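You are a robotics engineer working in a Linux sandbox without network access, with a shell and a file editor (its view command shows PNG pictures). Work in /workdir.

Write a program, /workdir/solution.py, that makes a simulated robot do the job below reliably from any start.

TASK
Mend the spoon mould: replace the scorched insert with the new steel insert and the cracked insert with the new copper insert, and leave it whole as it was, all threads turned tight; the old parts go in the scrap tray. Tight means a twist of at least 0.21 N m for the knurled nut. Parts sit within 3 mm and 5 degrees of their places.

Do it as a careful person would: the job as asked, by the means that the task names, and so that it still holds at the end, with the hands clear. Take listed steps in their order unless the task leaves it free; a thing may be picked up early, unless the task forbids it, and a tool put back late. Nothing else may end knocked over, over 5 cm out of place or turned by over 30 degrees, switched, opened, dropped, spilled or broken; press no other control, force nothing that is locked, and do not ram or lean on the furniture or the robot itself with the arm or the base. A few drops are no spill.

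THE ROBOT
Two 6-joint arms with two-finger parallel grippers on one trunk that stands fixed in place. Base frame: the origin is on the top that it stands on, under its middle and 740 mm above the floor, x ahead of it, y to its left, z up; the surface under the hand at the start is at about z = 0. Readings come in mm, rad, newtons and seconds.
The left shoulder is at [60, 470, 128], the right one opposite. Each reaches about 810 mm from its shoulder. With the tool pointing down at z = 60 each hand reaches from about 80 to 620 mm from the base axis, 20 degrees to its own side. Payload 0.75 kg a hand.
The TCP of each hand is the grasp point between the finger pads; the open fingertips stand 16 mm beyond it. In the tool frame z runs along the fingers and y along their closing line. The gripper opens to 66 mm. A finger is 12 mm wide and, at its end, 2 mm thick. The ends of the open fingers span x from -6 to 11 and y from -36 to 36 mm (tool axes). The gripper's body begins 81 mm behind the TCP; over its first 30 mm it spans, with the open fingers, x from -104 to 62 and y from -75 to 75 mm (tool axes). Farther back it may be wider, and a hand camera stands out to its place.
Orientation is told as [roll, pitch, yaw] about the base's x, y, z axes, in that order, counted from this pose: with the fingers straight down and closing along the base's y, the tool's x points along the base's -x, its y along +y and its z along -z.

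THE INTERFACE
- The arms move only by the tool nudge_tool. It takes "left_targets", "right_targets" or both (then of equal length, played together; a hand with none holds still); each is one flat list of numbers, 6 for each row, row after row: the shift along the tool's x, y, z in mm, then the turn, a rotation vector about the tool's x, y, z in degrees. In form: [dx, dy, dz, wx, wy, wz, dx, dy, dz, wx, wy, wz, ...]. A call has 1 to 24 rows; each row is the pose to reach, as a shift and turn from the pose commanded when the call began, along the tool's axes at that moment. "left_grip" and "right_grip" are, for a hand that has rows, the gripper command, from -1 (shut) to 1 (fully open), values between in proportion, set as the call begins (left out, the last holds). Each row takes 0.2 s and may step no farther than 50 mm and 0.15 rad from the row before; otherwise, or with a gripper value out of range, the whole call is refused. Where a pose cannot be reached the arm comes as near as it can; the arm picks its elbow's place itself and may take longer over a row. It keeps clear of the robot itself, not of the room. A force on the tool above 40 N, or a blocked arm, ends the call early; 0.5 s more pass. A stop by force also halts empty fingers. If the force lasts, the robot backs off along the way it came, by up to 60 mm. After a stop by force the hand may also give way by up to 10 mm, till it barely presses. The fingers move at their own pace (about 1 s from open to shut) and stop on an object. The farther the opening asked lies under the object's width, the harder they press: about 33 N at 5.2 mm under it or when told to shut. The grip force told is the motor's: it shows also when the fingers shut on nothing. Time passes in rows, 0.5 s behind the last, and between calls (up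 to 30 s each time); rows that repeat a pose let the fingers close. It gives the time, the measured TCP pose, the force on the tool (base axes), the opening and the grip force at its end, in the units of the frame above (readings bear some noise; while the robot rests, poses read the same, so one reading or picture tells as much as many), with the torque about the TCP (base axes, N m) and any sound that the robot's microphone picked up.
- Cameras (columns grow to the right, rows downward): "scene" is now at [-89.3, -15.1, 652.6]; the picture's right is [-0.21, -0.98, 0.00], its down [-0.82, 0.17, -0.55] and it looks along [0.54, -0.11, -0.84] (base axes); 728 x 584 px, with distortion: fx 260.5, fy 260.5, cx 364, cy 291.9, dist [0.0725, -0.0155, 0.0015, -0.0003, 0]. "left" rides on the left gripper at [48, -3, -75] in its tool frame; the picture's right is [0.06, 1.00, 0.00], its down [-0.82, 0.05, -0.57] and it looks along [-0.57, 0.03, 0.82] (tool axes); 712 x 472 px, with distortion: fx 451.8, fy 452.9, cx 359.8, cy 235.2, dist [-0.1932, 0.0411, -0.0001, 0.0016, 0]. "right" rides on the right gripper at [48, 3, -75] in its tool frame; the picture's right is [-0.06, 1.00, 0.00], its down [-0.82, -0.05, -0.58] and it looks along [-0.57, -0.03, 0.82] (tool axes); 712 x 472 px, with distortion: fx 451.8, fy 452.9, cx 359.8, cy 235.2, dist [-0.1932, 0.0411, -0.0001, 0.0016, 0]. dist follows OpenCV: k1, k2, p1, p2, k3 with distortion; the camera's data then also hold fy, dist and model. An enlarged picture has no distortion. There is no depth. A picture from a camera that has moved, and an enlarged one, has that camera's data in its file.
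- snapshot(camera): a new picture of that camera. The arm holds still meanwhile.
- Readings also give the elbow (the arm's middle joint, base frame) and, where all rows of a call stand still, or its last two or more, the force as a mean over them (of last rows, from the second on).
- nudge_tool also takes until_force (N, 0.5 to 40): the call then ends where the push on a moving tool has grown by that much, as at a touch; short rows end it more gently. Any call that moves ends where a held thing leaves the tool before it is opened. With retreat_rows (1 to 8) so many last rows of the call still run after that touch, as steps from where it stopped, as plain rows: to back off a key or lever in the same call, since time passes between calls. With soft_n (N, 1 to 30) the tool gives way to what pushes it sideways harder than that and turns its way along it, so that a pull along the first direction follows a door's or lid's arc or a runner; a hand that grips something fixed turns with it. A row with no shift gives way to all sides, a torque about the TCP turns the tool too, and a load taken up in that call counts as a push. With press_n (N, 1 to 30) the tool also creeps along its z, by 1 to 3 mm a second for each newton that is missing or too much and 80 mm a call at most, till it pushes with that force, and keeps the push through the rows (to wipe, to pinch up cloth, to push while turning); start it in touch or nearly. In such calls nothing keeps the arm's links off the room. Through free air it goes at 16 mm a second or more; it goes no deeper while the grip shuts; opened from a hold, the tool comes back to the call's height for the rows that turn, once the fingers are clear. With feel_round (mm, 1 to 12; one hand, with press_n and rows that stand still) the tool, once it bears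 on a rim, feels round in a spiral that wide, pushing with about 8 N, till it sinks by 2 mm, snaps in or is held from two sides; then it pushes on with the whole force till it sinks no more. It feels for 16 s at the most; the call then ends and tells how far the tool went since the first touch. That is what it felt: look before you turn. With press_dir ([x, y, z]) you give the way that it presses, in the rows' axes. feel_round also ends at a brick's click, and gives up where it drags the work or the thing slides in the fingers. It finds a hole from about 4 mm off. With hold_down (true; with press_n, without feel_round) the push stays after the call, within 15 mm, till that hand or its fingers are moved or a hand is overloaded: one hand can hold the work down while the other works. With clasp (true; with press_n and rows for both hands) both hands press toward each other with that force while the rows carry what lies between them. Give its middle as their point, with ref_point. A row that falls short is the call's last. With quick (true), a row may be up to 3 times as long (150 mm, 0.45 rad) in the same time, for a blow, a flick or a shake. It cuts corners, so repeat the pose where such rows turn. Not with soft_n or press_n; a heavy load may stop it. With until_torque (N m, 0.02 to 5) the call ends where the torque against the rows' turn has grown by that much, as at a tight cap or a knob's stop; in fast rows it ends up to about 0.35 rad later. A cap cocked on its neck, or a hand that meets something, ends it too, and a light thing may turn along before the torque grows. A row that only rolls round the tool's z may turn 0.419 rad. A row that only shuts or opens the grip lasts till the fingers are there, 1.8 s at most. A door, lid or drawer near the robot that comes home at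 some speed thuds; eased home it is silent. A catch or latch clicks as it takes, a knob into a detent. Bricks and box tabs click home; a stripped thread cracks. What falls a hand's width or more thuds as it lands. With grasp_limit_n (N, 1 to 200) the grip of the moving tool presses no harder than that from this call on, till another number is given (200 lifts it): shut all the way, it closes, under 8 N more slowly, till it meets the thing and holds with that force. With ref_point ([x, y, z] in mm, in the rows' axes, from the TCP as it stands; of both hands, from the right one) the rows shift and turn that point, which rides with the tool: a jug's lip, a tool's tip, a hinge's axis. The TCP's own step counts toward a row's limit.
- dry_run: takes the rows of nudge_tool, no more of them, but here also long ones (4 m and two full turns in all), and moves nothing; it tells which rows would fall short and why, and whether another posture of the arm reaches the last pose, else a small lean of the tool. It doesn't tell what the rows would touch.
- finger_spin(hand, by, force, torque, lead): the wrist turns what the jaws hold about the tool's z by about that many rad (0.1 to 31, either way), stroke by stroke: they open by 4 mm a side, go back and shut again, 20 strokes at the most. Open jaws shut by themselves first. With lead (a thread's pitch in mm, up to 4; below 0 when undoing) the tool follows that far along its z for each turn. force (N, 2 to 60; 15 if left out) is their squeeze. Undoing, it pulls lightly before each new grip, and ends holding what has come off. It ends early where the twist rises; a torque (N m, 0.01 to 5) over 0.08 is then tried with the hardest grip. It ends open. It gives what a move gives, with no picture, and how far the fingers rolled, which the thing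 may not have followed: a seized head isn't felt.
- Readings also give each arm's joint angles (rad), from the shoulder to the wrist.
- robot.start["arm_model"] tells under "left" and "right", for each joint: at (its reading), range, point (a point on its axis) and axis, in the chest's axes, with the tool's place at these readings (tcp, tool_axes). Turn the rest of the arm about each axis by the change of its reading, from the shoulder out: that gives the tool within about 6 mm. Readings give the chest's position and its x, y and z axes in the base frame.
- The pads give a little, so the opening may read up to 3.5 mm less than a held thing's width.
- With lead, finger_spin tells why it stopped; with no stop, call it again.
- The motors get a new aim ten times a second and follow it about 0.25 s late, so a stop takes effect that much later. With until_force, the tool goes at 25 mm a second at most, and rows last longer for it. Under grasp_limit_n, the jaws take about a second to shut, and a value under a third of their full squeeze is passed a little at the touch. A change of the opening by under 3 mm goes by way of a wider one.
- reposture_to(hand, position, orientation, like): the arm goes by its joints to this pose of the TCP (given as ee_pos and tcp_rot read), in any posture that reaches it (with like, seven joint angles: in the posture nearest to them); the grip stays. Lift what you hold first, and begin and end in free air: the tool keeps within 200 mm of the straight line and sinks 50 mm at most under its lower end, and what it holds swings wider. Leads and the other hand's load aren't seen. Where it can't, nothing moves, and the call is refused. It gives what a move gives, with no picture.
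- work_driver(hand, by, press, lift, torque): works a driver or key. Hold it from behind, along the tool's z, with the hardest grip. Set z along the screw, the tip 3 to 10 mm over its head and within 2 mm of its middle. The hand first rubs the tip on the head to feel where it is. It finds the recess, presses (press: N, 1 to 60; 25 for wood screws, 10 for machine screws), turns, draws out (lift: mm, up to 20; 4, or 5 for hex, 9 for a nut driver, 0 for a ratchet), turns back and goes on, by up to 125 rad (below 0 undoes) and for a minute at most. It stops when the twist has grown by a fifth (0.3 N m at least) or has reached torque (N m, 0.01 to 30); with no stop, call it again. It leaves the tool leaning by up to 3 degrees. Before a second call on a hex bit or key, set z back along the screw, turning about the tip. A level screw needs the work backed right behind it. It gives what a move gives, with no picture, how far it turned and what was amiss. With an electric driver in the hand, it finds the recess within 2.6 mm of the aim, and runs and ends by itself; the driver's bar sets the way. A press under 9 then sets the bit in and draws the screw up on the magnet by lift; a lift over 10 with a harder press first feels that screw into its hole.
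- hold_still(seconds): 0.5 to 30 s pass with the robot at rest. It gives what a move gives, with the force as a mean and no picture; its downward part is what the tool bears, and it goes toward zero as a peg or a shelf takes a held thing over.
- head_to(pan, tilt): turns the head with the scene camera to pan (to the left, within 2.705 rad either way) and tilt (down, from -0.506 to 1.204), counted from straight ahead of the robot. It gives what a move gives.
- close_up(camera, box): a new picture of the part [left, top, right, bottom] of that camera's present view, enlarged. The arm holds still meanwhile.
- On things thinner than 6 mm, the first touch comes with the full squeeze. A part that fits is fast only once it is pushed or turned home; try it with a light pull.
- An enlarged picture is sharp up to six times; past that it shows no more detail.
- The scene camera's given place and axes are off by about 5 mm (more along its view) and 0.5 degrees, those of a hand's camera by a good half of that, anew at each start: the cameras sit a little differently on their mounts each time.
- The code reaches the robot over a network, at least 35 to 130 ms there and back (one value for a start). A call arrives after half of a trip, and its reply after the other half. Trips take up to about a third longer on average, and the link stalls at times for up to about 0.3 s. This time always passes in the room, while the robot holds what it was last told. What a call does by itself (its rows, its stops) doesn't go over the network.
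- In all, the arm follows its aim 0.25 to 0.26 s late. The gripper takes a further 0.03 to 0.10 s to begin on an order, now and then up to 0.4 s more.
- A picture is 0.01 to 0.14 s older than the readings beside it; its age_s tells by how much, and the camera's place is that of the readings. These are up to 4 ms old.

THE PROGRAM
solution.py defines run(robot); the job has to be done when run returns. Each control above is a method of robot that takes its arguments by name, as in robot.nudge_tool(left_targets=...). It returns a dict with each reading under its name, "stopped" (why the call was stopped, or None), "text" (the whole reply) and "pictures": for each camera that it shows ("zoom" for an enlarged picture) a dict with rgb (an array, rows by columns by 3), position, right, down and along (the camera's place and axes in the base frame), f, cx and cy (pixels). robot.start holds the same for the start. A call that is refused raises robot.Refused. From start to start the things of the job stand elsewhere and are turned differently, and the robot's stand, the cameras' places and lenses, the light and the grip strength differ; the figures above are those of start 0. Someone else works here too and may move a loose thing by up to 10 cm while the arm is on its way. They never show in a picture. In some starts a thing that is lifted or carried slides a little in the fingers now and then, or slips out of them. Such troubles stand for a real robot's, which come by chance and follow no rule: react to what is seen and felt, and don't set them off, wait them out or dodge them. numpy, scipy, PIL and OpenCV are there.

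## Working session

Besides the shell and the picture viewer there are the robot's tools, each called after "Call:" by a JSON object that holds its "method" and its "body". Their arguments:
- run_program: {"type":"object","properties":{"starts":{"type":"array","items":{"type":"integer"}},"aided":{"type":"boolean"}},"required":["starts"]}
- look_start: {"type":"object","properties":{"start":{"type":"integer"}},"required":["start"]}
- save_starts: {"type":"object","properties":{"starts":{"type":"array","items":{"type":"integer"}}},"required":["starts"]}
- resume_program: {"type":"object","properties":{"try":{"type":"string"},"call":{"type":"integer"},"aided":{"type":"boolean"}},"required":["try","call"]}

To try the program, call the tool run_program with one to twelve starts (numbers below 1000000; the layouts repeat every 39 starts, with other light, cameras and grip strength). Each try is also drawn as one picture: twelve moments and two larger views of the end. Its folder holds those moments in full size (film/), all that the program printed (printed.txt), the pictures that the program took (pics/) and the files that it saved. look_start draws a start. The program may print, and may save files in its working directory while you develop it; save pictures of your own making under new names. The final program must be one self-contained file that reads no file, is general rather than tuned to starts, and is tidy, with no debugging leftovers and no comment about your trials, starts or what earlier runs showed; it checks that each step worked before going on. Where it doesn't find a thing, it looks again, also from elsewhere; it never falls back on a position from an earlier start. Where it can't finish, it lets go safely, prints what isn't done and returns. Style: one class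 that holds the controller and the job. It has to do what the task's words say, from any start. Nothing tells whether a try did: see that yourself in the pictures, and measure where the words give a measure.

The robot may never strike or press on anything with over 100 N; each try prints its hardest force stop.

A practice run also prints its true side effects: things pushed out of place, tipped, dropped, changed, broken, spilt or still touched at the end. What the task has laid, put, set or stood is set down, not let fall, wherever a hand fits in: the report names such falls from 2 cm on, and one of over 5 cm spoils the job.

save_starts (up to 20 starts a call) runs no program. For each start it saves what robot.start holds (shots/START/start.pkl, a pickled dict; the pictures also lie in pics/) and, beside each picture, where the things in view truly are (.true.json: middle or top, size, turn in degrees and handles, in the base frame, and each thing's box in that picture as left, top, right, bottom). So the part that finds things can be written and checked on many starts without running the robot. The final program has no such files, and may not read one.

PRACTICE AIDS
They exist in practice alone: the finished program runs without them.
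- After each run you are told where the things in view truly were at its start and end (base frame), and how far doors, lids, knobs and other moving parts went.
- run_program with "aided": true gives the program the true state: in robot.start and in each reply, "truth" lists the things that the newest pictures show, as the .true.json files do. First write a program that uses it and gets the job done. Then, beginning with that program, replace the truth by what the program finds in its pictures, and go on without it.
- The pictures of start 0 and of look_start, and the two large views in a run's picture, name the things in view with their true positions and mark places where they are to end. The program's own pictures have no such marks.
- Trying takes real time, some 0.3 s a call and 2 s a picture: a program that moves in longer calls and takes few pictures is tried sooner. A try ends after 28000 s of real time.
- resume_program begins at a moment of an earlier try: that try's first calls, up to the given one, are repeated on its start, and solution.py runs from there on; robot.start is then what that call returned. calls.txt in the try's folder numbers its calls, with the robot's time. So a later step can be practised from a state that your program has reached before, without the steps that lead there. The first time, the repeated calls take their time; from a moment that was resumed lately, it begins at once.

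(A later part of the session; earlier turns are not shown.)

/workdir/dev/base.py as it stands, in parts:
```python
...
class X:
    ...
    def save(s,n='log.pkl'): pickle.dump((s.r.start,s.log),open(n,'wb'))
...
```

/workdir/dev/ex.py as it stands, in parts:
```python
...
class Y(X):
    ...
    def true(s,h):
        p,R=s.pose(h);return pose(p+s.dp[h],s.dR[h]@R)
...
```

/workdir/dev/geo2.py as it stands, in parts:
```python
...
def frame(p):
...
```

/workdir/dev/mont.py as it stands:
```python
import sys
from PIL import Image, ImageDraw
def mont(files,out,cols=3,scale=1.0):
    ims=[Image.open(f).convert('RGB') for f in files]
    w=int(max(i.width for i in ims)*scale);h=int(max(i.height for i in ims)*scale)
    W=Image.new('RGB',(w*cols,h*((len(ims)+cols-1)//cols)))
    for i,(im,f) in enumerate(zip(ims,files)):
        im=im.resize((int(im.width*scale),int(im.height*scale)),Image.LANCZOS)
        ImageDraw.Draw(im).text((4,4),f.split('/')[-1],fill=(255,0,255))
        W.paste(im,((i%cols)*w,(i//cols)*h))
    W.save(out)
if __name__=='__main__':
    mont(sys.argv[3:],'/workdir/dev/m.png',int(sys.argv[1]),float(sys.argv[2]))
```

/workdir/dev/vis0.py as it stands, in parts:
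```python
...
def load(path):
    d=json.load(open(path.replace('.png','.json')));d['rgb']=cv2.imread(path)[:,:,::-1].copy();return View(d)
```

View /workdir/dev/m.png

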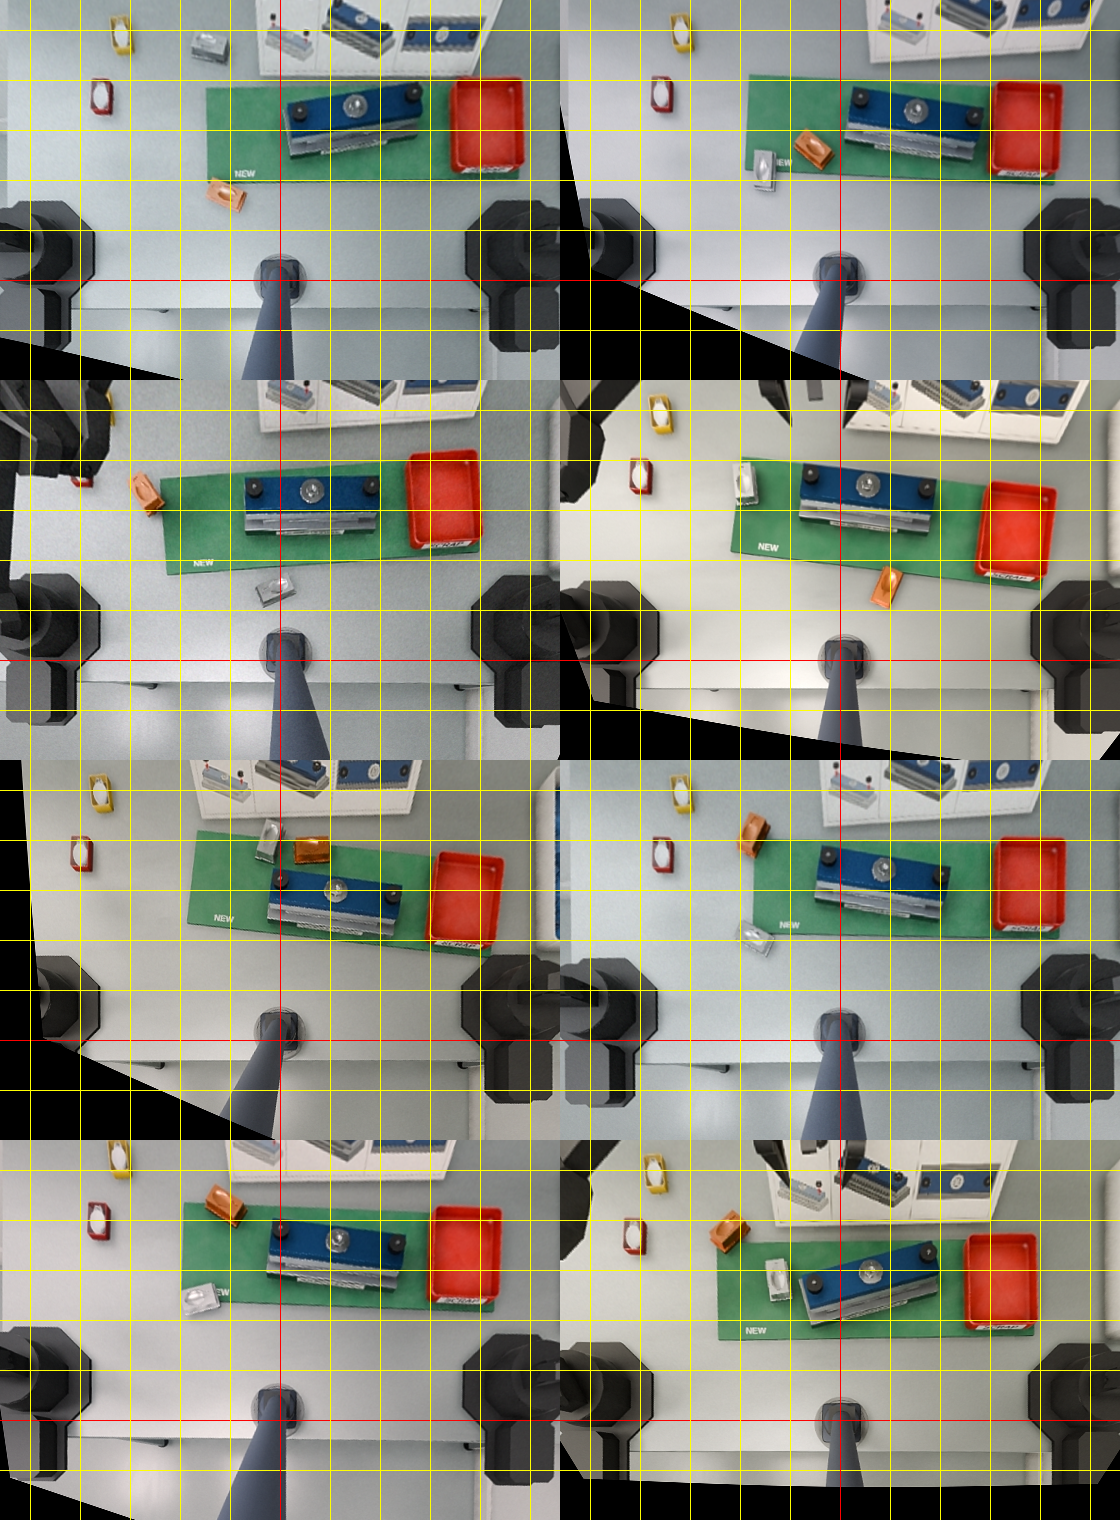

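```bash
cd /workdir/dev; python3 - <<'E'
import pickle,numpy as np,json
np.set_printoptions(suppress=True,precision=3,linewidth=200)
st=pickle.load(open('../shots/0/start.pkl','rb'))
print(st.keys())
for h in('left','right'):
    for k,v in st['arm_model'][h].items(): print(h,k,np.array(v).tolist())
print({k:v for k,v in st['pictures']['scene'].items() if k!='rgb'})
for s in range(20):
    st=pickle.load(open(f'../shots/{s}/start.pkl','rb'));p=st['pictures']['scene']
    print(s,st['left_ee_pos'],np.degrees(st['left_tcp_rot']).round(0),st['right_ee_pos'],np.degrees(st['right_tcp_rot']).round(0),st['head pan, tilt'],p['position'],p['f'],st['chest position'])
d=json.load(open('../shots/6/pics/000_scene.true.json'));print([t for t in (d if isinstance(d,list) else d['things']) if 'nut' in t['name']][:1])
E
ls ../runs/005_start6/pics ../runs/008_start6/pics ../runs/007_start6/pics| grep png | tr '\n' ' '
```

```text
dict_keys(['stopped', 'text', 'clock', 'left_ee_pos', 'left_tcp_rot', 'left_wrist_force', 'left_ft_torque', 'left_width', 'left_grasp_force', 'left_joint angles', 'left_elbow', 'right_ee_pos', 'right_tcp_rot', 'right_wrist_force', 'right_ft_torque', 'right_width', 'right_grasp_force', 'right_joint angles', 'right_elbow', 'chest position', 'chest axes', 'head pan, tilt', 'pictures', 'arm_model'])
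left at [0.00227, -0.04206, 0.0, 1.38003, -0.00209, 1.8134, 0.00262]
left range [[-3.05433, 3.05433], [-1.81514, 1.22173], [0.0, 0.0], [0.03491, 3.10669], [-3.05433, 3.05433], [-1.8326, 2.19911], [-3.05433, 3.05433]]
left point [[60.0, 470.0, -48.0], [60.0, 470.0, 0.0], [60.0, 470.0, 0.0], [106.9, 469.9, 302.3], [301.5, 469.5, 348.4], [398.8, 469.2, 371.5], [397.8, 469.4, 266.7]]
left axis [[0.0, 0.0, -1.0], [0.0023, 1.0, 0.0], [0.0, 0.0, 0.0], [0.0023, 1.0, 0.0], [-0.973, 0.0022, -0.2306], [0.0018, 1.0, 0.002], [0.0099, -0.002, 0.9999]]
left slides [False, False, False, False, False, False, False]
left tcp [396.9, 469.6, 171.7]
left tool_axes [[-1.0, -0.0017, 0.0091], [-0.0017, 1.0, 0.002], [-0.0091, 0.002, -1.0]]
right at [0.04782, -0.23492, 0.0, 1.5701, -0.00157, 1.81532, 0.04538]
right range [[-3.05433, 3.05433], [-1.81514, 1.22173], [0.0, 0.0], [0.03491, 3.10669], [-3.05433, 3.05433], [-1.8326, 2.19911], [-3.05433, 3.05433]]
right point [[60.0, -470.0, -48.0], [60.0, -470.0, 0.0], [60.0, -470.0, 0.0], [48.1, -470.6, 305.7], [242.3, -461.3, 352.4], [339.4, -456.6, 375.7], [338.5, -456.8, 271.0]]
right axis [[0.0, 0.0, 1.0], [-0.0478, 0.9989, 0.0], [0.0, 0.0, 0.0], [-0.0478, 0.9989, 0.0], [0.9712, 0.0465, 0.2335], [-0.0474, 0.9989, -0.0015], [-0.0088, -0.002, -1.0]]
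right slides [False, False, False, False, False, False, False]
right tcp [337.8, -457.0, 176.0]
right tool_axes [[-1.0, -0.0012, 0.008], [-0.0012, 1.0, -0.0019], [-0.008, -0.002, -1.0]]
{'position': array([-89.3, -15.1, 652.6]), 'right': array([-0.207, -0.978,  0.   ]), 'down': array([-0.818,  0.173, -0.549]), 'along': array([ 0.537, -0.114, -0.836]), 'f': 260.5, 'cx': 364.0, 'cy': 291.9, 'fy': 260.5, 'dist': array([ 0.072, -0.015,  0.002, -0.   ,  0.   ]), 'model': 'radial', 'age_s': 0.019}
0 [396.6, 470.0, 299.8] [0. 1. 0.] [338.0, -456.9, 304.0] [-0.  0.  0.] [-0.209, 0.99] [-89.3 -15.1 652.6] 260.5 [0.1, 0.0, 128.1]
1 [396.7, 469.6, 281.5] [0. 1. 0.] [311.9, -353.7, 285.0] [-0.  0.  0.] [-0.363, 0.991] [-92.6 -25.7 652.4] 318.9 [0.1, 0.1, 128.0]
2 [351.7, 45.4, 238.9] [1. 1. 0.] [396.2, -470.7, 225.9] [0. 1. 0.] [0.045, 1.108] [-96.    2.9 644.4] 317.3 [-0.1, -0.2, 127.9]
3 [300.2, 470.5, 318.5] [0. 0. 0.] [285.2, -305.7, 323.2] [-0.  0.  0.] [-0.211, 1.037] [-92.4 -14.5 649.2] 333.7 [-0.2, -0.0, 128.1]
4 [288.2, 34.0, 238.8] [ 1.  0. -0.] [395.8, -470.4, 232.7] [0. 1. 0.] [-0.148, 1.014] [-90.2 -10.5 650.8] 350.7 [-0.1, -0.0, 128.1]
5 [397.3, 470.8, 292.0] [0. 1. 0.] [337.9, -468.1, 297.4] [-0.  1.  0.] [-0.14, 0.817] [-78.6 -11.5 665.9] 286.6 [-0.2, -0.2, 128.0]
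6 [396.9, 470.6, 295.7] [0. 1. 0.] [383.9, -439.1, 300.2] [0. 1. 0.] [-0.138, 1.035] [-91.4  -9.6 649.3] 303.9 [0.2, 0.1, 128.1]
7 [396.1, 470.0, 204.6] [0. 1. 0.] [396.0, -469.8, 204.8] [-0.  1. -0.] [-0.391, 1.059] [-95.3 -26.7 643.3] 345.4 [-0.1, 0.2, 128.0]
8 [288.5, 34.2, 239.1] [1. 0. 0.] [271.1, -228.0, 336.4] [-0.  0.  0.] [-0.082, 1.059] [-92.5  -5.6 647.7] 302.2 [0.3, 0.2, 128.0]
9 [396.6, 469.6, 263.3] [ 0.  0. -0.] [393.8, -407.5, 268.6] [-0.  1.  0.] [-0.094, 1.201] [-102.7   -5.4  638.2] 324.9 [-0.2, 0.0, 128.1]
10 [396.7, 469.3, 290.6] [0. 1. 0.] [337.3, -402.8, 295.6] [-0.  0.  0.] [-0.611, 1.052] [-104.2  -39.1  648.1] 303.3 [0.0, 0.0, 128.1]
11 [395.3, 469.9, 204.4] [0. 1. 0.] [292.7, -430.3, 348.2] [-0.  0. -0.] [-0.185, 1.019] [-90.9 -13.  650.5] 353.2 [-0.0, -0.1, 128.1]
12 [349.2, 61.6, 239.5] [ 1.  0. -0.] [298.4, -191.0, 281.4] [-1.  0.  0.] [-0.169, 1.042] [-92.2 -11.7 648.9] 286.1 [-0.1, 0.1, 128.1]
13 [300.1, 469.7, 310.3] [ 0.  0. -0.] [341.0, -404.9, 313.7] [-0.  0.  0.] [-0.295, 1.147] [-101.4  -17.9  642.1] 325.6 [-0.0, -0.0, 128.0]
14 [289.5, 22.5, 239.6] [ 1.  0. -0.] [314.3, -276.9, 313.7] [-0.  0.  0.] [-0.091, 1.014] [-89.6  -6.4 650.8] 292.8 [-0.1, 0.1, 128.1]
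15 [396.9, 470.8, 270.5] [0. 0. 0.] [296.9, -335.1, 273.2] [-0.  0.  0.] [-0.232, 1.114] [-97.9 -14.6 644.2] 357.6 [0.1, -0.1, 127.9]
16 [349.4, 61.9, 239.5] [ 1.  0. -0.] [330.0, -257.6, 242.1] [-0.  0.  0.] [-0.436, 1.136] [-103.8  -26.2  642.7] 290.9 [0.0, 0.1, 128.2]
17 [288.5, 32.2, 240.0] [1. 0. 0.] [396.0, -469.6, 237.8] [-0.  1.  0.] [-0.01, 0.949] [-85.3  -0.8 655.5] 335.7 [-0.0, -0.1, 128.1]
18 [349.7, 57.3, 239.2] [1. 1. 0.] [396.1, -470.4, 232.7] [0. 1. 0.] [-0.061, 0.977] [-87.1  -4.4 653.5] 349.6 [0.0, -0.1, 127.9]
19 [288.5, 30.8, 239.6] [ 1.  0. -0.] [311.9, -279.4, 324.6] [-0.  0.  0.] [-0.302, 0.941] [-88.1 -22.5 656.1] 343.4 [0.0, -0.1, 128.1]
[{'name': 'knurled nut', 'centre': [267.0, -47.0, 75.0], 'size': [30.0, 30.0, 17.0], 'yaw': -90.0, 'tilt': 0, 'foot_top_z': [67.0, 84.0], 'box': [351, 276, 365, 290]}]
000_left.png 000_right.png 000_scene.png 003_right.png 008_right.png 013_right.png 017_right.png 022_right.png 027_right.png 032_right.png 035_right.png 038_right.png 041_right.png 044_right.png 047_right.png 050_right.png 050_right.png 054_right.png 058_right.png 064_right.png 066_right.png 068_zoom.png 068_scene.png 071_right.png 079_right.png 085_right.png 120_right.png 127_right.png 128_zoom.png 132_right.png 136_right.png 138_right.png 142_right.png 145_right.png 148_right.png 151_right.png 154_right.png 155_zoom.png 
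```

```bash
cd /workdir/dev; python3 - <<'E'
from PIL import Image,ImageEnhance
import numpy as np
out=[]
for f,b in (('../runs/007_start6/pics/068_zoom.png',None),('../runs/005_start6/pics/003_right.png',None),('../runs/008_start6/pics/085_right.png',None),('../runs/008_start6/pics/071_right.png',None)):
    try: im=np.array(Image.open(f).convert('RGB'))/255
    except Exception as e: print(e);continue
    Image.fromarray((im**.5*255).astype(np.uint8)).save(f'g{len(out)}.png');out.append(1)
E
python3 mont.py 2 1 g?.png
```

```text
(no output)
```

View /workdir/dev/m.png

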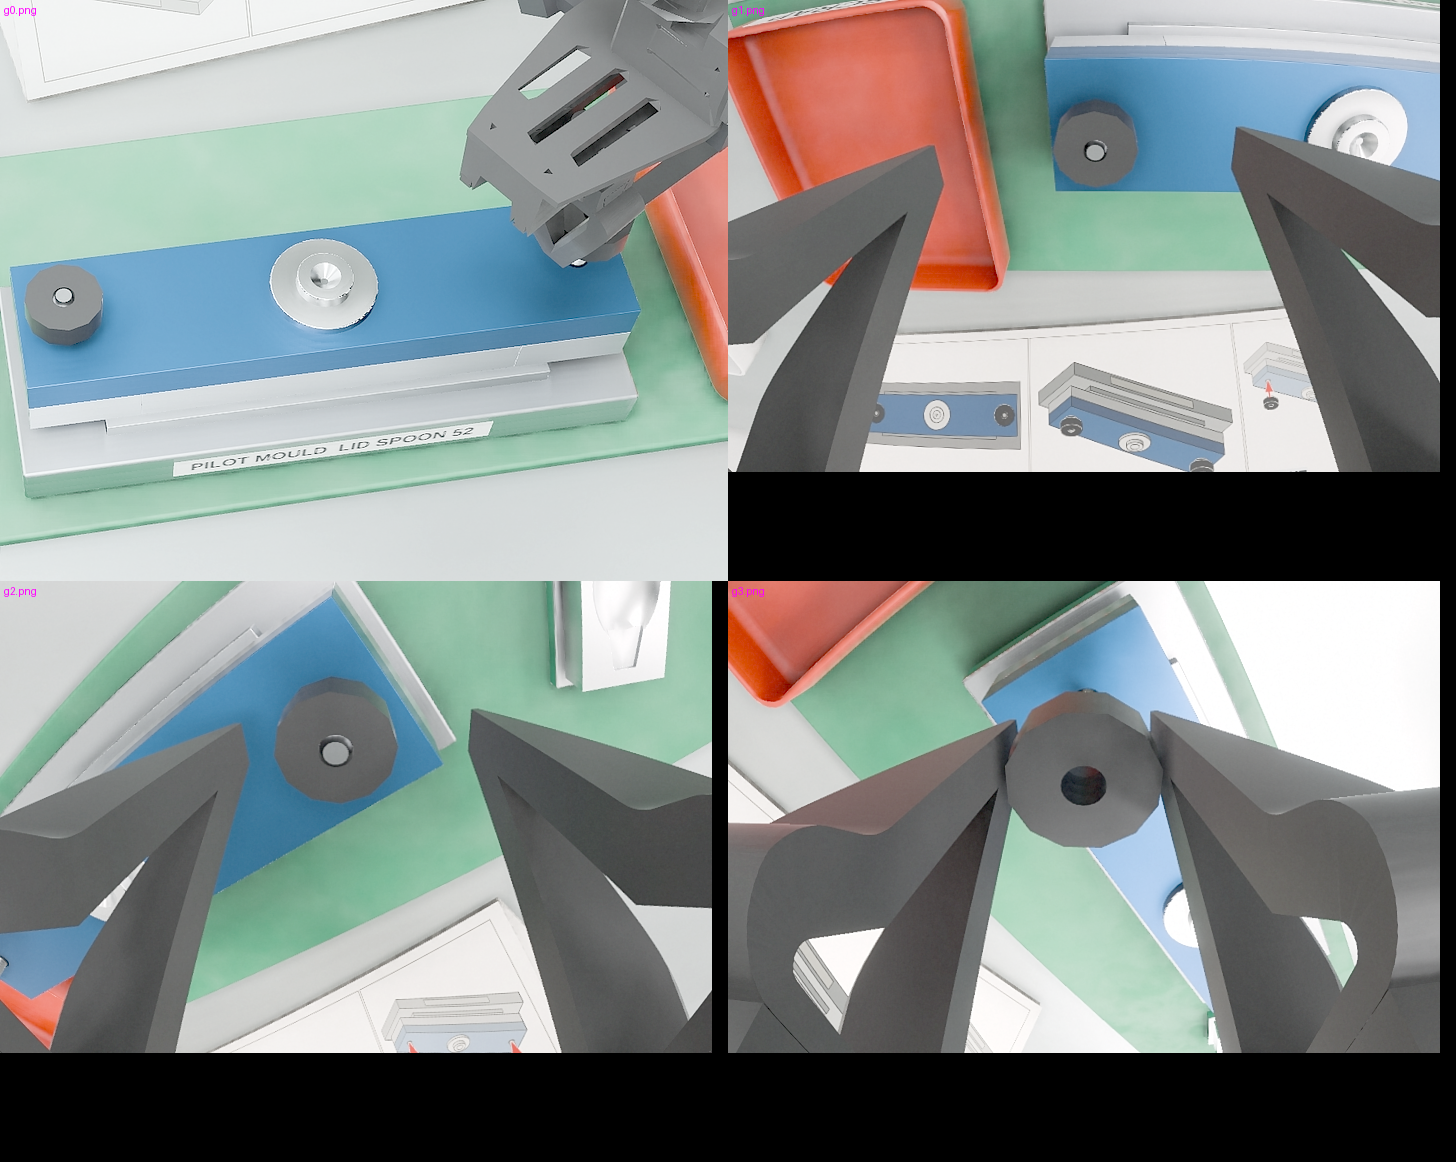

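```bash
mkdir -p /workdir/src; cd /workdir/src; cat > a_vision.py <<'E'
"""Mends the spoon mould: opens it, changes both inserts and closes it again.

Lengths are in mm and poses are 4 x 4 matrices in the base frame. Things are found by fitting
wire models of them to the edges in the camera pictures. The mould is the reference: each look
at it corrects where the cameras and hands are taken to be.
"""
from types import SimpleNamespace

import cv2
import numpy as np
from scipy.spatial.transform import Rotation

IDENTITY = np.eye(4)
DIRECTIONS = 12


# ---------------------------------------------------------------- poses

def pose(position=(0, 0, 0), rotation=IDENTITY[:3, :3]):
    result = np.eye(4)
    result[:3, :3], result[:3, 3] = rotation, position
    return result


def shift(x=0, y=0, z=0):
    return pose((x, y, z))


def turn(axis, degrees):
    return pose(rotation=Rotation.from_euler(axis, degrees, degrees=True).as_matrix())


def inverse(place):
    return pose(-place[:3, :3].T @ place[:3, 3], place[:3, :3].T)


def moved(place, points):
    return np.asarray(points, float) @ place[:3, :3].T + place[:3, 3]


def twists(vectors):
    """Poses from rows of shift and rotation vector."""
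    result = np.tile(IDENTITY, (len(vectors), 1, 1))
    result[:, :3, :3] = Rotation.from_rotvec(vectors[:, 3:]).as_matrix()
    result[:, :3, 3] = vectors[:, :3]
    return result


def rotation_vector(place):
    return Rotation.from_matrix(place[:3, :3]).as_rotvec()


def difference(goal, place):
    """Shift and rotation vector from a pose to a goal, in the axes that both are given in."""
    return np.r_[goal[:3, 3] - place[:3, 3], rotation_vector(goal @ inverse(place))]


def yaw_of(place):
    return np.degrees(np.arctan2(place[1, 0], place[0, 0]))


def tilt_of(place):
    return np.degrees(np.arccos(np.clip(place[2, 2], -1, 1)))


def level(place, z):
    """The same place and heading, lying flat at height z."""
    return shift(place[0, 3], place[1, 3], z) @ turn("z", yaw_of(place))


# ---------------------------------------------------------------- wire models

def polyline(corners, z, closed=True):
    points = [(x, y, z) for x, y in corners]
    return list(zip(points, points[1:] + points[:1] if closed else points[1:]))


def rectangle(length, width, x=0):
    return [(x + i * length / 2, j * width / 2) for i, j in ((-1, -1), (1, -1), (1, 1), (-1, 1))]


def circle(radius, x=0, sides=24):
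    angles = np.arange(sides) * 2 * np.pi / sides
    return list(zip(x + radius * np.cos(angles), radius * np.sin(angles)))


def prism(corners, low, high):
    uprights = [((x, y, low), (x, y, high)) for x, y in corners]
    return polyline(corners, low) + polyline(corners, high) + uprights


def model(lines, boxes=(), posts=(), drums=()):
    """Points and directions along the edges of a thing, and the solids that can hide edges.

    Boxes are (length, width, low, high, x, y). Drums and posts are upright cylinders given as
    (radius, low, high, x); of a post the outline counts as an edge as well.
    """
    points, steps = [], []
    for start, end in np.array(lines, float):
        count = max(1, round(np.linalg.norm(end - start) / 1.2))
        points.append(start + np.outer((np.arange(count) + 0.5) / count, end - start))
        steps.append(np.tile((end - start) / count, (count, 1)))
    return SimpleNamespace(points=np.vstack(points), steps=np.vstack(steps), boxes=boxes,
                           posts=posts, cylinders=[*posts, *drums])


def bolster_model():
    lines = prism(rectangle(250, 90), 0, 21) + prism(rectangle(180, 63), 21, 29)
    for side in (-1, 1):
        lines += polyline(rectangle(73.6, 44, 43 * side), 29)
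        lines += polyline(circle(4, 102 * side, 12), 21) + polyline(circle(3, 102 * side, 12), 79.5)
    return model(lines, boxes=[(250, 90, 0, 21, 0, 0), (180, 63, 21, 29, 0, 0)],
                 posts=[(4, 21, 78.5, -102), (4, 21, 78.5, 102)])


def insert_model():
    """The spoon's bowl lies toward +x."""
    angles = np.radians(np.linspace(-147.4, 147.4, 30))
    cavity = [*zip(5.3 + 20.5 * np.cos(angles), 13 * np.sin(angles)), (-26, 4.5), (-26, -4.5)]
    lines = prism(rectangle(72, 42), 0, 7) + prism(rectangle(64, 34), 7, 23) + polyline(cavity, 23)
    return model(lines, boxes=[(72, 42, 0, 7, 0, 0), (64, 34, 7, 23, 0, 0)])


def frame_model():
    lines, boxes = prism(rectangle(240, 56), 0, 16), [(20.3, 56, 0, 16, 0, 0)]
    for side in (-1, 1):
        lines += prism(rectangle(65.7, 36.1, 43 * side), 0, 16)
        lines += polyline(circle(4.75, 102 * side, 16), 16)
        boxes += [(44.15, 56, 0, 16, 97.925 * side, 0), (240, 9.95, 0, 16, 0, 23.025 * side)]
    return model(lines, boxes)


def plate_model():
    lines = prism(rectangle(240, 56), 0, 16)
    for radius, z in ((21, 16), (21, 19.7), (11, 19.7), (11, 25), (6, 25)):
        lines += polyline(circle(radius, sides=36), z)
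    for side in (-1, 1):
        lines += polyline(circle(4.75, 102 * side, 16), 16)
    return model(lines, [(240, 56, 0, 16, 0, 0)], posts=[(21, 16, 19.7, 0), (11, 19.7, 25, 0)])


def nut_model(sides):
    """With twelve sides the flats face x and y; more sides stand for a nut of unknown turn."""
    radius = 15 if sides == 12 else 14.7
    rim = moved(turn("z", 15), [(x, y, 0) for x, y in circle(radius, sides=sides)])[:, :2]
    lines = polyline(rim, 5) + polyline(rim, 17) + polyline(circle(4.3, sides=16), 17)
    return model(lines, drums=[(14.4, 5, 17, 0)])


def tray_model():
    lines, boxes = [], []
    for side in (-1, 1):
        for inset, z in ((0, 30), (3, 30), (0, 0)):
            x, y = side * (65 - inset), side * (85 - inset)
            lines += [((x, -73, z), (x, 73, z)), ((-53, y, z), (53, y, z))]
        boxes += [(3, 170, 0, 30, 63.5 * side, 0), (130, 3, 0, 30, 0, 83.5 * side)]
    return model(lines, boxes + [(130, 170, 0, 4, 0, 0)])


def fingers_model():
    """Edges of the wide open fingers that the hand camera sees, in the tool frame."""
    lines = []
    for side in (-1, 1):
        lines += [((7.7, 33.15 * side, 16.15), (-0.7, 33.0 * side, 16.25)),
                  ((-1.8, 33.1 * side, 15.0), (-19.1, 37.0 * side, -45)),
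                  ((8.6, 35.9 * side, 15.3), (17.2, 51.5 * side, -25))]
    return model(lines)


BOLSTER, INSERT, FRAME, PLATE = bolster_model(), insert_model(), frame_model(), plate_model()
NUT, ROUND_NUT, TRAY, FINGERS = nut_model(12), nut_model(36), tray_model(), fingers_model()
BOARD = model(polyline(rectangle(620, 190), 6))


def hides(shape, points, eye):
    """Which points the solids of a shape hide from the eye, all in the shape's frame."""
    skin = 0.15
    rays = eye - points
    rays[np.abs(rays) < 1e-9] = 1e-9
    hidden = np.zeros(len(points), bool)
    for length, width, low, high, x, y in shape.boxes:
        near = ([x - length / 2 + skin, y - width / 2 + skin, low] - points) / rays
        far = ([x + length / 2 - skin, y + width / 2 - skin, high - skin] - points) / rays
        hidden |= (np.maximum(np.minimum(near, far).max(1), 1e-4)
                   < np.minimum(np.maximum(near, far).min(1), 1))
    for radius, low, high, x in shape.cylinders:
        offset = points[:, :2] - [x, 0]
        a, b = (rays[:, :2] ** 2).sum(1), (offset * rays[:, :2]).sum(1)
        root = np.sqrt(np.maximum(b * b - a * ((offset ** 2).sum(1) - (radius - skin) ** 2), 0))
        near, far = (low - points[:, 2]) / rays[:, 2], (high - skin - points[:, 2]) / rays[:, 2]
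        enter = np.maximum((-b - root) / a, np.minimum(near, far))
        leave = np.minimum((root - b) / a, np.maximum(near, far))
        hidden |= np.maximum(enter, 1e-4) < np.minimum(leave, 1)
    return hidden


def visible_edges(pieces, eye, screens=()):
    """Edge points and directions of placed shapes that neither they nor the screens hide."""
    points, steps = [], []
    for shape, place in pieces:
        points.append(moved(place, shape.points))
        steps.append(shape.steps @ place[:3, :3].T)
        for radius, low, high, x in shape.posts:
            toward = moved(inverse(place), eye)[:2] - [x, 0]
            spread = np.arccos(min(1, radius / np.linalg.norm(toward)))
            for angle in np.arctan2(toward[1], toward[0]) + np.array([-spread, spread]):
                side = [(x + radius * np.cos(angle), radius * np.sin(angle), z)
                        for z in np.arange(low + 0.5, high)]
                points.append(moved(place, side))
                steps.append(np.tile(place[:3, 2], (len(side), 1)))
    points, steps = np.vstack(points), np.vstack(steps)
    for shape, place in [*pieces, *screens]:
        seen = ~hides(shape, moved(inverse(place), points), moved(inverse(place), eye))
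        points, steps = points[seen], steps[seen]
    return points, steps


# ---------------------------------------------------------------- pictures

def make_view(picture):
    axes = np.array([picture["right"], picture["down"], picture["along"]]).T
    height, width = picture["rgb"].shape[:2]
    return SimpleNamespace(
        rgb=picture["rgb"], width=width, height=height, masked=np.zeros((height, width), bool),
        focal=np.array([picture["f"], picture.get("fy", picture["f"])]),
        centre=np.array([picture["cx"], picture["cy"]]),
        lens=np.array(picture.get("dist", np.zeros(5)), float),
        pose=pose(picture["position"], Rotation.from_matrix(axes).as_matrix()))


def project(view, points):
    """Pixels of points given in the camera's frame."""
    depth = np.maximum(points[..., 2], 1.0)
    x, y = points[..., 0] / depth, points[..., 1] / depth
    k1, k2, p1, p2, k3 = view.lens
    r2 = np.minimum(x * x + y * y, 2.5)
    gain = 1 + r2 * (k1 + r2 * (k2 + r2 * k3))
    return np.stack([x * gain + 2 * p1 * x * y + p2 * (r2 + 2 * x * x),
                     y * gain + p1 * (r2 + 2 * y * y) + 2 * p2 * x * y], -1) * view.focal + view.centre


def pixels_of(view, points):
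    return project(view, moved(inverse(view.pose), points))


def on_plane(view, pixels, z):
    """Where pixels of an undistorted picture lie on the level plane at height z."""
    rays = np.c_[(pixels - view.centre) / view.focal, np.ones(len(pixels))] @ view.pose[:3, :3].T
    return view.pose[:2, 3] + rays[:, :2] * (z - view.pose[2, 3]) / np.minimum(rays[:, 2:], -1e-3)


def mask_fingers(view, mount, opening):
    outline = np.array([(-23.8, 6.4, -45), (-12.6, 3.3, -14.4), (-1.4, 0.1, 16.2), (8.5, 0.1, 16.2),
                        (8.5, 2.2, 16.2), (12.6, 11, -4.4), (16.8, 19.9, -25)])
    mask = np.zeros(view.masked.shape, np.uint8)
    for side in (-1, 1):
        pixels = project(view, moved(inverse(mount), (outline + [0, opening / 2, 0]) * [1, side, 1]))
        border = view.width / 2 + side * (view.width / 2 + 50)
        corners = np.vstack([pixels, (border, pixels[-1, 1] - 15), (border, view.height + 50)])
        cv2.fillPoly(mask, [np.round(corners).astype(np.int32)], 1)
    view.masked = cv2.dilate(mask, np.ones((7, 7), np.uint8)) > 0


def find_edges(view):
    """Adds the picture's edge points and, by direction, a map of the one nearest to each pixel."""
    image = cv2.GaussianBlur(255 * (view.rgb.astype(np.float32) / 255) ** 0.7, (0, 0), 1.0)
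    gx, gy = cv2.Scharr(image, cv2.CV_32F, 1, 0) / 32, cv2.Scharr(image, cv2.CV_32F, 0, 1) / 32
    xx, xy, yy = (gx * gx).sum(2), (gx * gy).sum(2), (gy * gy).sum(2)
    slope = np.sqrt(((xx + yy) / 2 + np.hypot((xx - yy) / 2, xy)) / 3)
    xx, xy, yy = (cv2.GaussianBlur(part, (0, 0), 1.0) for part in (xx, xy, yy))
    angle = 0.5 * np.arctan2(2 * xy, xx - yy)
    nx, ny = np.cos(angle), np.sin(angle)
    rows, columns = np.indices(slope.shape, np.float32)
    behind, ahead = (cv2.remap(slope, columns + side * nx, rows + side * ny, cv2.INTER_LINEAR,
                               borderMode=cv2.BORDER_REPLICATE) for side in (-1, 1))
    floor = max(1.1, 3 * np.median(slope))
    ridge = (slope > floor) & (slope >= ahead) & (slope > behind) & ~view.masked
    _, labels, stats, _ = cv2.connectedComponentsWithStats(ridge.astype(np.uint8))
    ridge &= stats[labels, cv2.CC_STAT_AREA] >= 6
    rows, columns = np.nonzero(ridge)
    peak = 0.5 * (behind - ahead)[ridge] / ((behind + ahead - 2 * slope)[ridge] - 1e-6)
    view.normals = np.c_[nx[ridge], ny[ridge]]
    view.edges = np.c_[columns, rows] + peak[:, None] * view.normals
    view.strength = np.sqrt(np.minimum(slope[ridge] / (4 * floor), 1))
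    view.nearest = np.zeros((DIRECTIONS, *slope.shape), np.int32)
    for index in range(DIRECTIONS):
        off = (angle[ridge] - index * np.pi / DIRECTIONS + np.pi / 2) % np.pi - np.pi / 2
        chosen = np.flatnonzero(np.abs(off) < np.radians(18))
        if len(chosen):
            seeds = np.ones(slope.shape, np.uint8)
            seeds[rows[chosen], columns[chosen]] = 0
            _, labels = cv2.distanceTransformWithLabels(seeds, cv2.DIST_L2, 5,
                                                        labelType=cv2.DIST_LABEL_PIXEL)
            view.nearest[index] = chosen[np.clip(labels - 1, 0, len(chosen) - 1)]
    return view


def colour_mask(view, colour):
    hue, saturation, value = cv2.split(cv2.cvtColor(cv2.blur(view.rgb, (3, 3)), cv2.COLOR_RGB2HSV))
    if colour == "black":
        return value < 0.5 * np.median(value)
    if colour == "grey":
        return saturation < 60
    low, high, least = {"blue": (96, 124, 90), "green": (55, 92, 55), "red": (-10, 8, 120),
                        "orange": (5, 24, 65)}[colour]
    return ((hue.astype(int) - low) % 180 <= high - low) & (saturation > least) & (value > 25)


def colour_share(view, colour, place, size):
    """How much of the top face of a box of that size has the colour."""
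    grid = np.mgrid[-0.45:0.45:19j, -0.45:0.45:9j].reshape(2, -1).T
    pixels = pixels_of(view, moved(place, np.c_[grid, np.ones(len(grid))] * size)).round().astype(int)
    columns, rows = np.clip(pixels, 0, [view.width - 1, view.height - 1]).T
    return colour_mask(view, colour)[rows, columns].mean()


# ---------------------------------------------------------------- fitting models to pictures

def direction_index(vectors):
    angles = np.arctan2(vectors[..., 1], vectors[..., 0])
    return np.round(angles * DIRECTIONS / np.pi).astype(int) % DIRECTIONS


def thin_out(view, points, steps, count, margin):
    """At most about so many of the edge points, spread evenly over the picture."""
    pixels = project(view, points)
    lengths = np.linalg.norm(project(view, points + steps) - pixels, axis=1)
    inside = (pixels > -margin) & (pixels < np.array([view.width, view.height]) + margin)
    run = np.cumsum(lengths * (inside.all(1) & (points[:, 2] > 20)))
    keep = np.diff(np.floor(np.r_[0, run] / max(2, run.max(initial=0) / count))) > 0
    return points[keep], steps[keep]


def match(view, motions, points, steps):
    """Pairs the edge points, after each of the motions, with like edges of the picture."""
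    rotations = motions[:, :3, :3].transpose(0, 2, 1)
    points = points @ rotations + motions[:, None, :3, 3]
    pixels = project(view, points)
    along = project(view, points + 0.2 * steps @ rotations) - pixels
    along /= np.linalg.norm(along, axis=-1, keepdims=True) + 1e-12
    across = np.stack([-along[..., 1], along[..., 0]], -1)
    columns = np.clip(np.round(pixels[..., 0]).astype(int), 0, view.width - 1)
    rows = np.clip(np.round(pixels[..., 1]).astype(int), 0, view.height - 1)
    seen = ((columns > 2) & (columns < view.width - 3) & (rows > 2) & (rows < view.height - 3)
            & ~view.masked[rows, columns])
    partner = view.nearest[direction_index(across), rows, columns]
    offset = view.edges[partner] - pixels
    miss = (offset * across).sum(-1)
    distance2 = miss ** 2 + np.maximum(np.abs((offset * along).sum(-1)) - 1, 0) ** 2
    return SimpleNamespace(points=points, pixels=pixels, across=across, miss=miss, seen=seen,
                           distance2=distance2, weight=view.strength[partner] * seen)


def fit(view, pieces, pivot, spread, screens=(), tries=2000):
    """The motion that best lays placed shapes onto the picture's edges, and its score (0 to 1).

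    The motion is expected to be of the size of spread: three shifts along, and three turns in
    degrees about, the axes of the pivot. Screens are placed shapes that may hide the pieces.
    """
    to_camera = inverse(view.pose)
    axes = to_camera @ pivot
    spread = np.r_[spread[:3], np.radians(spread[3:])]

    def motions(guesses):
        return axes @ twists(guesses * spread) @ inverse(axes)

    def edges(guess, count, margin):
        motion = view.pose @ motions(guess[None])[0] @ to_camera
        points, steps = visible_edges([(shape, motion @ place) for shape, place in pieces],
                                      view.pose[:3, 3], screens)
        back = to_camera @ inverse(motion)
        return thin_out(view, moved(back, points), steps @ back[:3, :3].T, count, margin)

    def agreement(pairs, width):
        seen = pairs.seen.sum(1)
        total = (pairs.weight * np.exp(-pairs.distance2 / (2 * width ** 2))).sum(1)
        return total / np.maximum(seen, max(20, 0.7 * np.median(seen)))

    def improve(guesses, points, steps, widths):
        for width in widths:
            pairs = match(view, motions(guesses), points, steps)
            slopes = np.stack([((project(view, pairs.points + 0.01 * axis) - pairs.pixels)
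                                * pairs.across).sum(-1) * 100 for axis in axes[:3, :3].T], -1)
            levers = (pairs.points - axes[:3, 3]) @ axes[:3, :3] - (guesses * spread)[:, None, :3]
            jacobian = np.concatenate([slopes, np.cross(levers, slopes)], -1) * spread
            weight = pairs.weight / (width + pairs.distance2 / width) ** 2 * min(1, 80 / len(points))
            weighted = (jacobian * weight[..., None]).transpose(0, 2, 1)
            pull = weighted @ pairs.miss[..., None] - guesses[..., None]
            guesses = guesses + np.linalg.solve(weighted @ jacobian + np.eye(6), pull)[..., 0]
        scores = agreement(pairs, 1.3)
        best = np.argmax(scores - 0.002 * (guesses ** 2).sum(1))
        return guesses[best], scores[best]

    points, steps = edges(np.zeros(6), 320, 40)
    if len(points) < 20 or not len(view.edges):
        return IDENTITY, 0.0
    guesses = np.random.default_rng(0).normal(size=(tries, 6))
    guesses[0] = 0
    rough = np.concatenate([agreement(match(view, motions(batch), points[::2], steps[::2]), 5)
                            for batch in np.array_split(guesses, 1 + tries // 1000)])
    guesses = guesses[np.r_[0, np.argsort(-rough)[:min(30, tries // 20)]]]
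    guess, _ = improve(guesses, points, steps, (6, 5, 4, 3, 3, 2.5, 2, 2, 1.5, 1.5, 1.2, 1.2))
    points, steps = edges(guess, 1200, 40)
    if len(points) < 20:
        return IDENTITY, 0.0
    guess, score = improve(guess[None], points, steps, (2, 1.5, 1.2, 1, 1, 0.8, 0.8, 0.8))
    return view.pose @ motions(guess[None])[0] @ to_camera, score


def sweep(view, shape, top, floor, colour, count):
    """Rough poses, best first, of a shape that lies flat near the height floor.

    Its edges at the height top are slid and turned over those edges of the picture that border
    on the colour.
    """
    on_top = np.abs(shape.points[:, 2] - top) < 0.1
    every = max(1, on_top.sum() // 70)
    points, steps = shape.points[on_top][::every], shape.steps[on_top][::every]
    radius = np.linalg.norm(points[:, :2], axis=1).max()
    cell = max(1.5, radius / 50)
    near = cv2.dilate(colour_mask(view, colour).astype(np.uint8), np.ones((7, 7), np.uint8))
    chosen = near[tuple(np.clip(view.edges.astype(int), 0, None).T[::-1])] > 0
    spots = on_plane(view, view.edges, floor + top)
    along = on_plane(view, view.edges + view.normals[:, ::-1] * [1, -1], floor + top) - spots
    chosen &= (spots > [-100, -620]).all(1) & (spots < [620, 520]).all(1)
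    if not chosen.any():
        return []
    spots, directions = spots[chosen], direction_index(along[chosen])
    border = int(radius / cell) + 2
    origin = spots.min(0) - border * cell
    cells = np.round((spots - origin) / cell).astype(int)
    size = cells.max(0) + border + 1
    closeness = []
    for index in range(DIRECTIONS):
        seeds = np.ones(size, np.uint8)
        seeds[tuple(cells[(directions - index + 1) % DIRECTIONS <= 2].T)] = 0
        closeness.append(np.exp(-np.minimum(cv2.distanceTransform(seeds, cv2.DIST_L2, 3), 9) ** 2 / 3))
    inner = size - 2 * border
    best, best_yaw = np.zeros(inner, np.float32), np.zeros(inner)
    for yaw in np.arange(0, 360 if shape is INSERT else 180, np.degrees(2 * cell / radius)):
        rotation = turn("z", yaw)
        corners = np.round(moved(rotation, points)[:, :2] / cell).astype(int) + border
        total = np.zeros(inner, np.float32)
        for (i, j), index in zip(corners, direction_index(moved(rotation, steps))):
            total += closeness[index][i:i + inner[0], j:j + inner[1]]
        best_yaw[total > best] = yaw
        best = np.maximum(best, total)
    found = []
    for _ in range(count):
        i, j = np.unravel_index(np.argmax(best), best.shape)
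        if best[i, j] < 0.3 * len(points):
            break
        found.append(shift(*(origin + (np.array([i, j]) + border) * cell), floor)
                     @ turn("z", best_yaw[i, j]))
        cv2.circle(best, (int(j), int(i)), int(20 / cell), 0, -1)
    return found
E
cat > b_arm.py <<'E'


# ---------------------------------------------------------------- the arms

JOINTS = [0, 1, 3, 4, 5, 6]
SLACK = np.array([2.7, 15.5, 6.0, 2.0, 2.8, 3.2]) / 1000
ROLL_LIMIT = 2.92
HAND_LENGTH, WRIST_REACH = 200, 588
POINTING_DOWN = turn("y", 180)
FROM_ABOVE = turn("x", 180)


def make_arm(side, start):
    """An arm's kinematics, with room for what is learnt about it while it works."""
    links, chest = start["arm_model"][side], np.array(start["chest position"])
    axes = np.array(links["axis"])[JOINTS]
    sign = 1 if side == "left" else -1
    camera = np.array([[0.0598 * sign, 0.9982, 0], [-0.8169, 0.0489 * sign, -0.5746],
                       [-0.5736, 0.0343 * sign, 0.8184]]).T
    pivots = np.array(links["point"])[JOINTS] + chest
    tool_axes = Rotation.from_matrix(np.array(links["tool_axes"]).T).as_matrix()
    return SimpleNamespace(
        side=side, zero=np.array(links["at"])[JOINTS], limits=np.array(links["range"])[JOINTS],
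        axes=axes / np.linalg.norm(axes, axis=1)[:, None], pivots=pivots, shoulder=pivots[1],
        tool=pose(links["tcp"] + chest, tool_axes),
        mount=pose((47.65, -2.9 * sign, -75.6), Rotation.from_matrix(camera).as_matrix()),
        rest=shift(300, 440 * sign, 220) @ POINTING_DOWN,
        aim=None, sag=np.zeros(6), slack=SLACK.copy(), heading=np.zeros(6),
        offset=np.zeros(3), lean=IDENTITY, sighted=False, held=None, in_hand=None)


def forward(arm, angles):
    """The tool's pose and its Jacobian at these joint angles."""
    rotations = Rotation.from_rotvec(arm.axes * (angles - arm.zero)[:, None]).as_matrix()
    place, axes, pivots = IDENTITY, [], []
    for axis, pivot, rotation in zip(arm.axes, arm.pivots, rotations):
        axes.append(place[:3, :3] @ axis)
        pivots.append(moved(place, pivot))
        place = place @ pose(pivot - rotation @ pivot, rotation)
    place = place @ arm.tool
    return place, np.hstack([np.cross(axes, place[:3, 3] - np.array(pivots)), axes]).T


def solve(arm, goal, angles):
    """The joint angles near the given ones that bring the tool to the goal."""
    for _ in range(40):
        place, jacobian = forward(arm, angles)
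        step = np.linalg.lstsq(jacobian, difference(goal, place), rcond=None)[0]
        angles = angles + step * min(1, 0.4 / (np.abs(step).max() + 1e-12))
        if np.abs(step).max() < 1e-5:
            break
    return angles


def posture(arm, goal):
    """Joint angles for a goal, with the elbow up and the wrist's roll within half a turn."""
    toward = goal[:2, 3] - arm.shoulder[:2]
    bearing = np.arctan2(toward[1], toward[0])
    roll = (np.radians(yaw_of(goal)) - bearing) % (2 * np.pi) - np.pi
    seed = np.array([bearing * arm.axes[0, 2], 0.3, 1.5, 0, 1.3, roll * np.sign(arm.axes[5, 2])])
    angles = solve(arm, goal, seed)
    angles[5] = (angles[5] + np.pi) % (2 * np.pi) - np.pi
    return angles


def leaned(arm, goal):
    """The goal, with the tool leaning outward as far as the arm needs to reach it."""
    for _ in range(40):
        toward = arm.shoulder - moved(goal, (0, 0, -HAND_LENGTH))
        if np.linalg.norm(toward) < WRIST_REACH:
            break
        axis = np.cross(toward, goal[:3, 2])
        lean = Rotation.from_rotvec(axis / np.linalg.norm(axis) * 0.01).as_matrix()
        goal = pose(goal[:3, 3], lean @ goal[:3, :3])
    return goal


def distance_from(arm, place):
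    return np.linalg.norm(place[:2, 3] - arm.shoulder[:2])


def hand_outline(opening):
    """Points on the outside of the gripper, in the tool frame."""
    fingers = [(x, opening / 2 + 2 + 0.43 * (16 - z), z) for x in (-6, 11) for z in (16, 6, -6, -20)]
    points = np.array(fingers + [(x, opening / 2 + 42, -30) for x in (-25, 25)]
                      + [(-35, 75, -81), (35, 75, -81), (62, 20, -66), (-80, 25, -81), (-125, 25, -81)])
    return np.vstack([points, points * [1, -1, 1]])


def gap(points, place, half):
    """Level distance of points from a rectangle of that half size; below zero within it."""
    beyond = np.abs((points[..., :2] - place[:2, 3]) @ place[:2, :2]) - half
    return np.linalg.norm(np.maximum(beyond, 0), axis=-1) + np.minimum(beyond.max(-1), 0)
E
python3 -c "
exec(open('a_vision.py').read()+open('b_arm.py').read())
import pickle
np.set_printoptions(suppress=True,precision=3)
st=pickle.load(open('../shots/0/start.pkl','rb'))
for h in ('left','right'):
    a=make_arm(h,st);print(a.mount, posture(a,a.tool),a.zero)
    for p,y in (((300,0,130),90),((385,10,130),-20),((20,-200,20),90),((124,-15,26),170)):
        g=leaned(a,shift(*p)@turn('z',y)@POINTING_DOWN);q=posture(a,g);print(p,q,np.abs(forward(a,q)[0]-g).max(),180-tilt_of(g))
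"
```

```text
[[  0.06   -0.817  -0.574  47.65 ]
 [  0.998   0.049   0.034  -2.9  ]
 [  0.     -0.575   0.818 -75.6  ]
 [  0.      0.      0.      1.   ]] [ 0.002 -0.042  1.38  -0.002  1.813  0.003] [ 0.002 -0.042  1.38  -0.002  1.813  0.003]
(300, 0, 130) [1.099 0.643 0.937 0.    1.561 2.669] 1.1368683772161603e-13 0.0
(385, 10, 130) [0.956 0.776 0.699 0.    1.608 0.606] 1.1368683772161603e-13 3.4377467707852247
(20, -200, 20) [ 1.63   1.088  0.518 -0.     1.135 -3.083] 3.694822225952521e-13 22.918311805232975
(124, -15, 26) [ 1.44   0.581  1.404 -0.001  1.157 -1.877] 1.4364331946126185e-10 0.0
[[ -0.06   -0.817  -0.574  47.65 ]
 [  0.998  -0.049  -0.034   2.9  ]
 [ -0.     -0.575   0.818 -75.6  ]
 [  0.      0.      0.      1.   ]] [ 0.048 -0.235  1.57  -0.002  1.815  0.045] [ 0.048 -0.235  1.57  -0.002  1.815  0.045]
(300, 0, 130) [ 1.099  0.644  0.936 -0.     1.563 -0.473] 1.7053025658242404e-13 0.0
(385, 10, 130) [0.976 0.779 0.699 0.001 1.524 1.324] 2.2737367544323206e-13 8.021409131831689
(20, -200, 20) [ 1.718 -0.006  2.347  0.     0.801  0.146] 5.354081622499507e-10 0.0
(124, -15, 26) [ 1.431  0.49   1.563 -0.001  1.088 -1.536] 1.4722445484949276e-11 0.0
```

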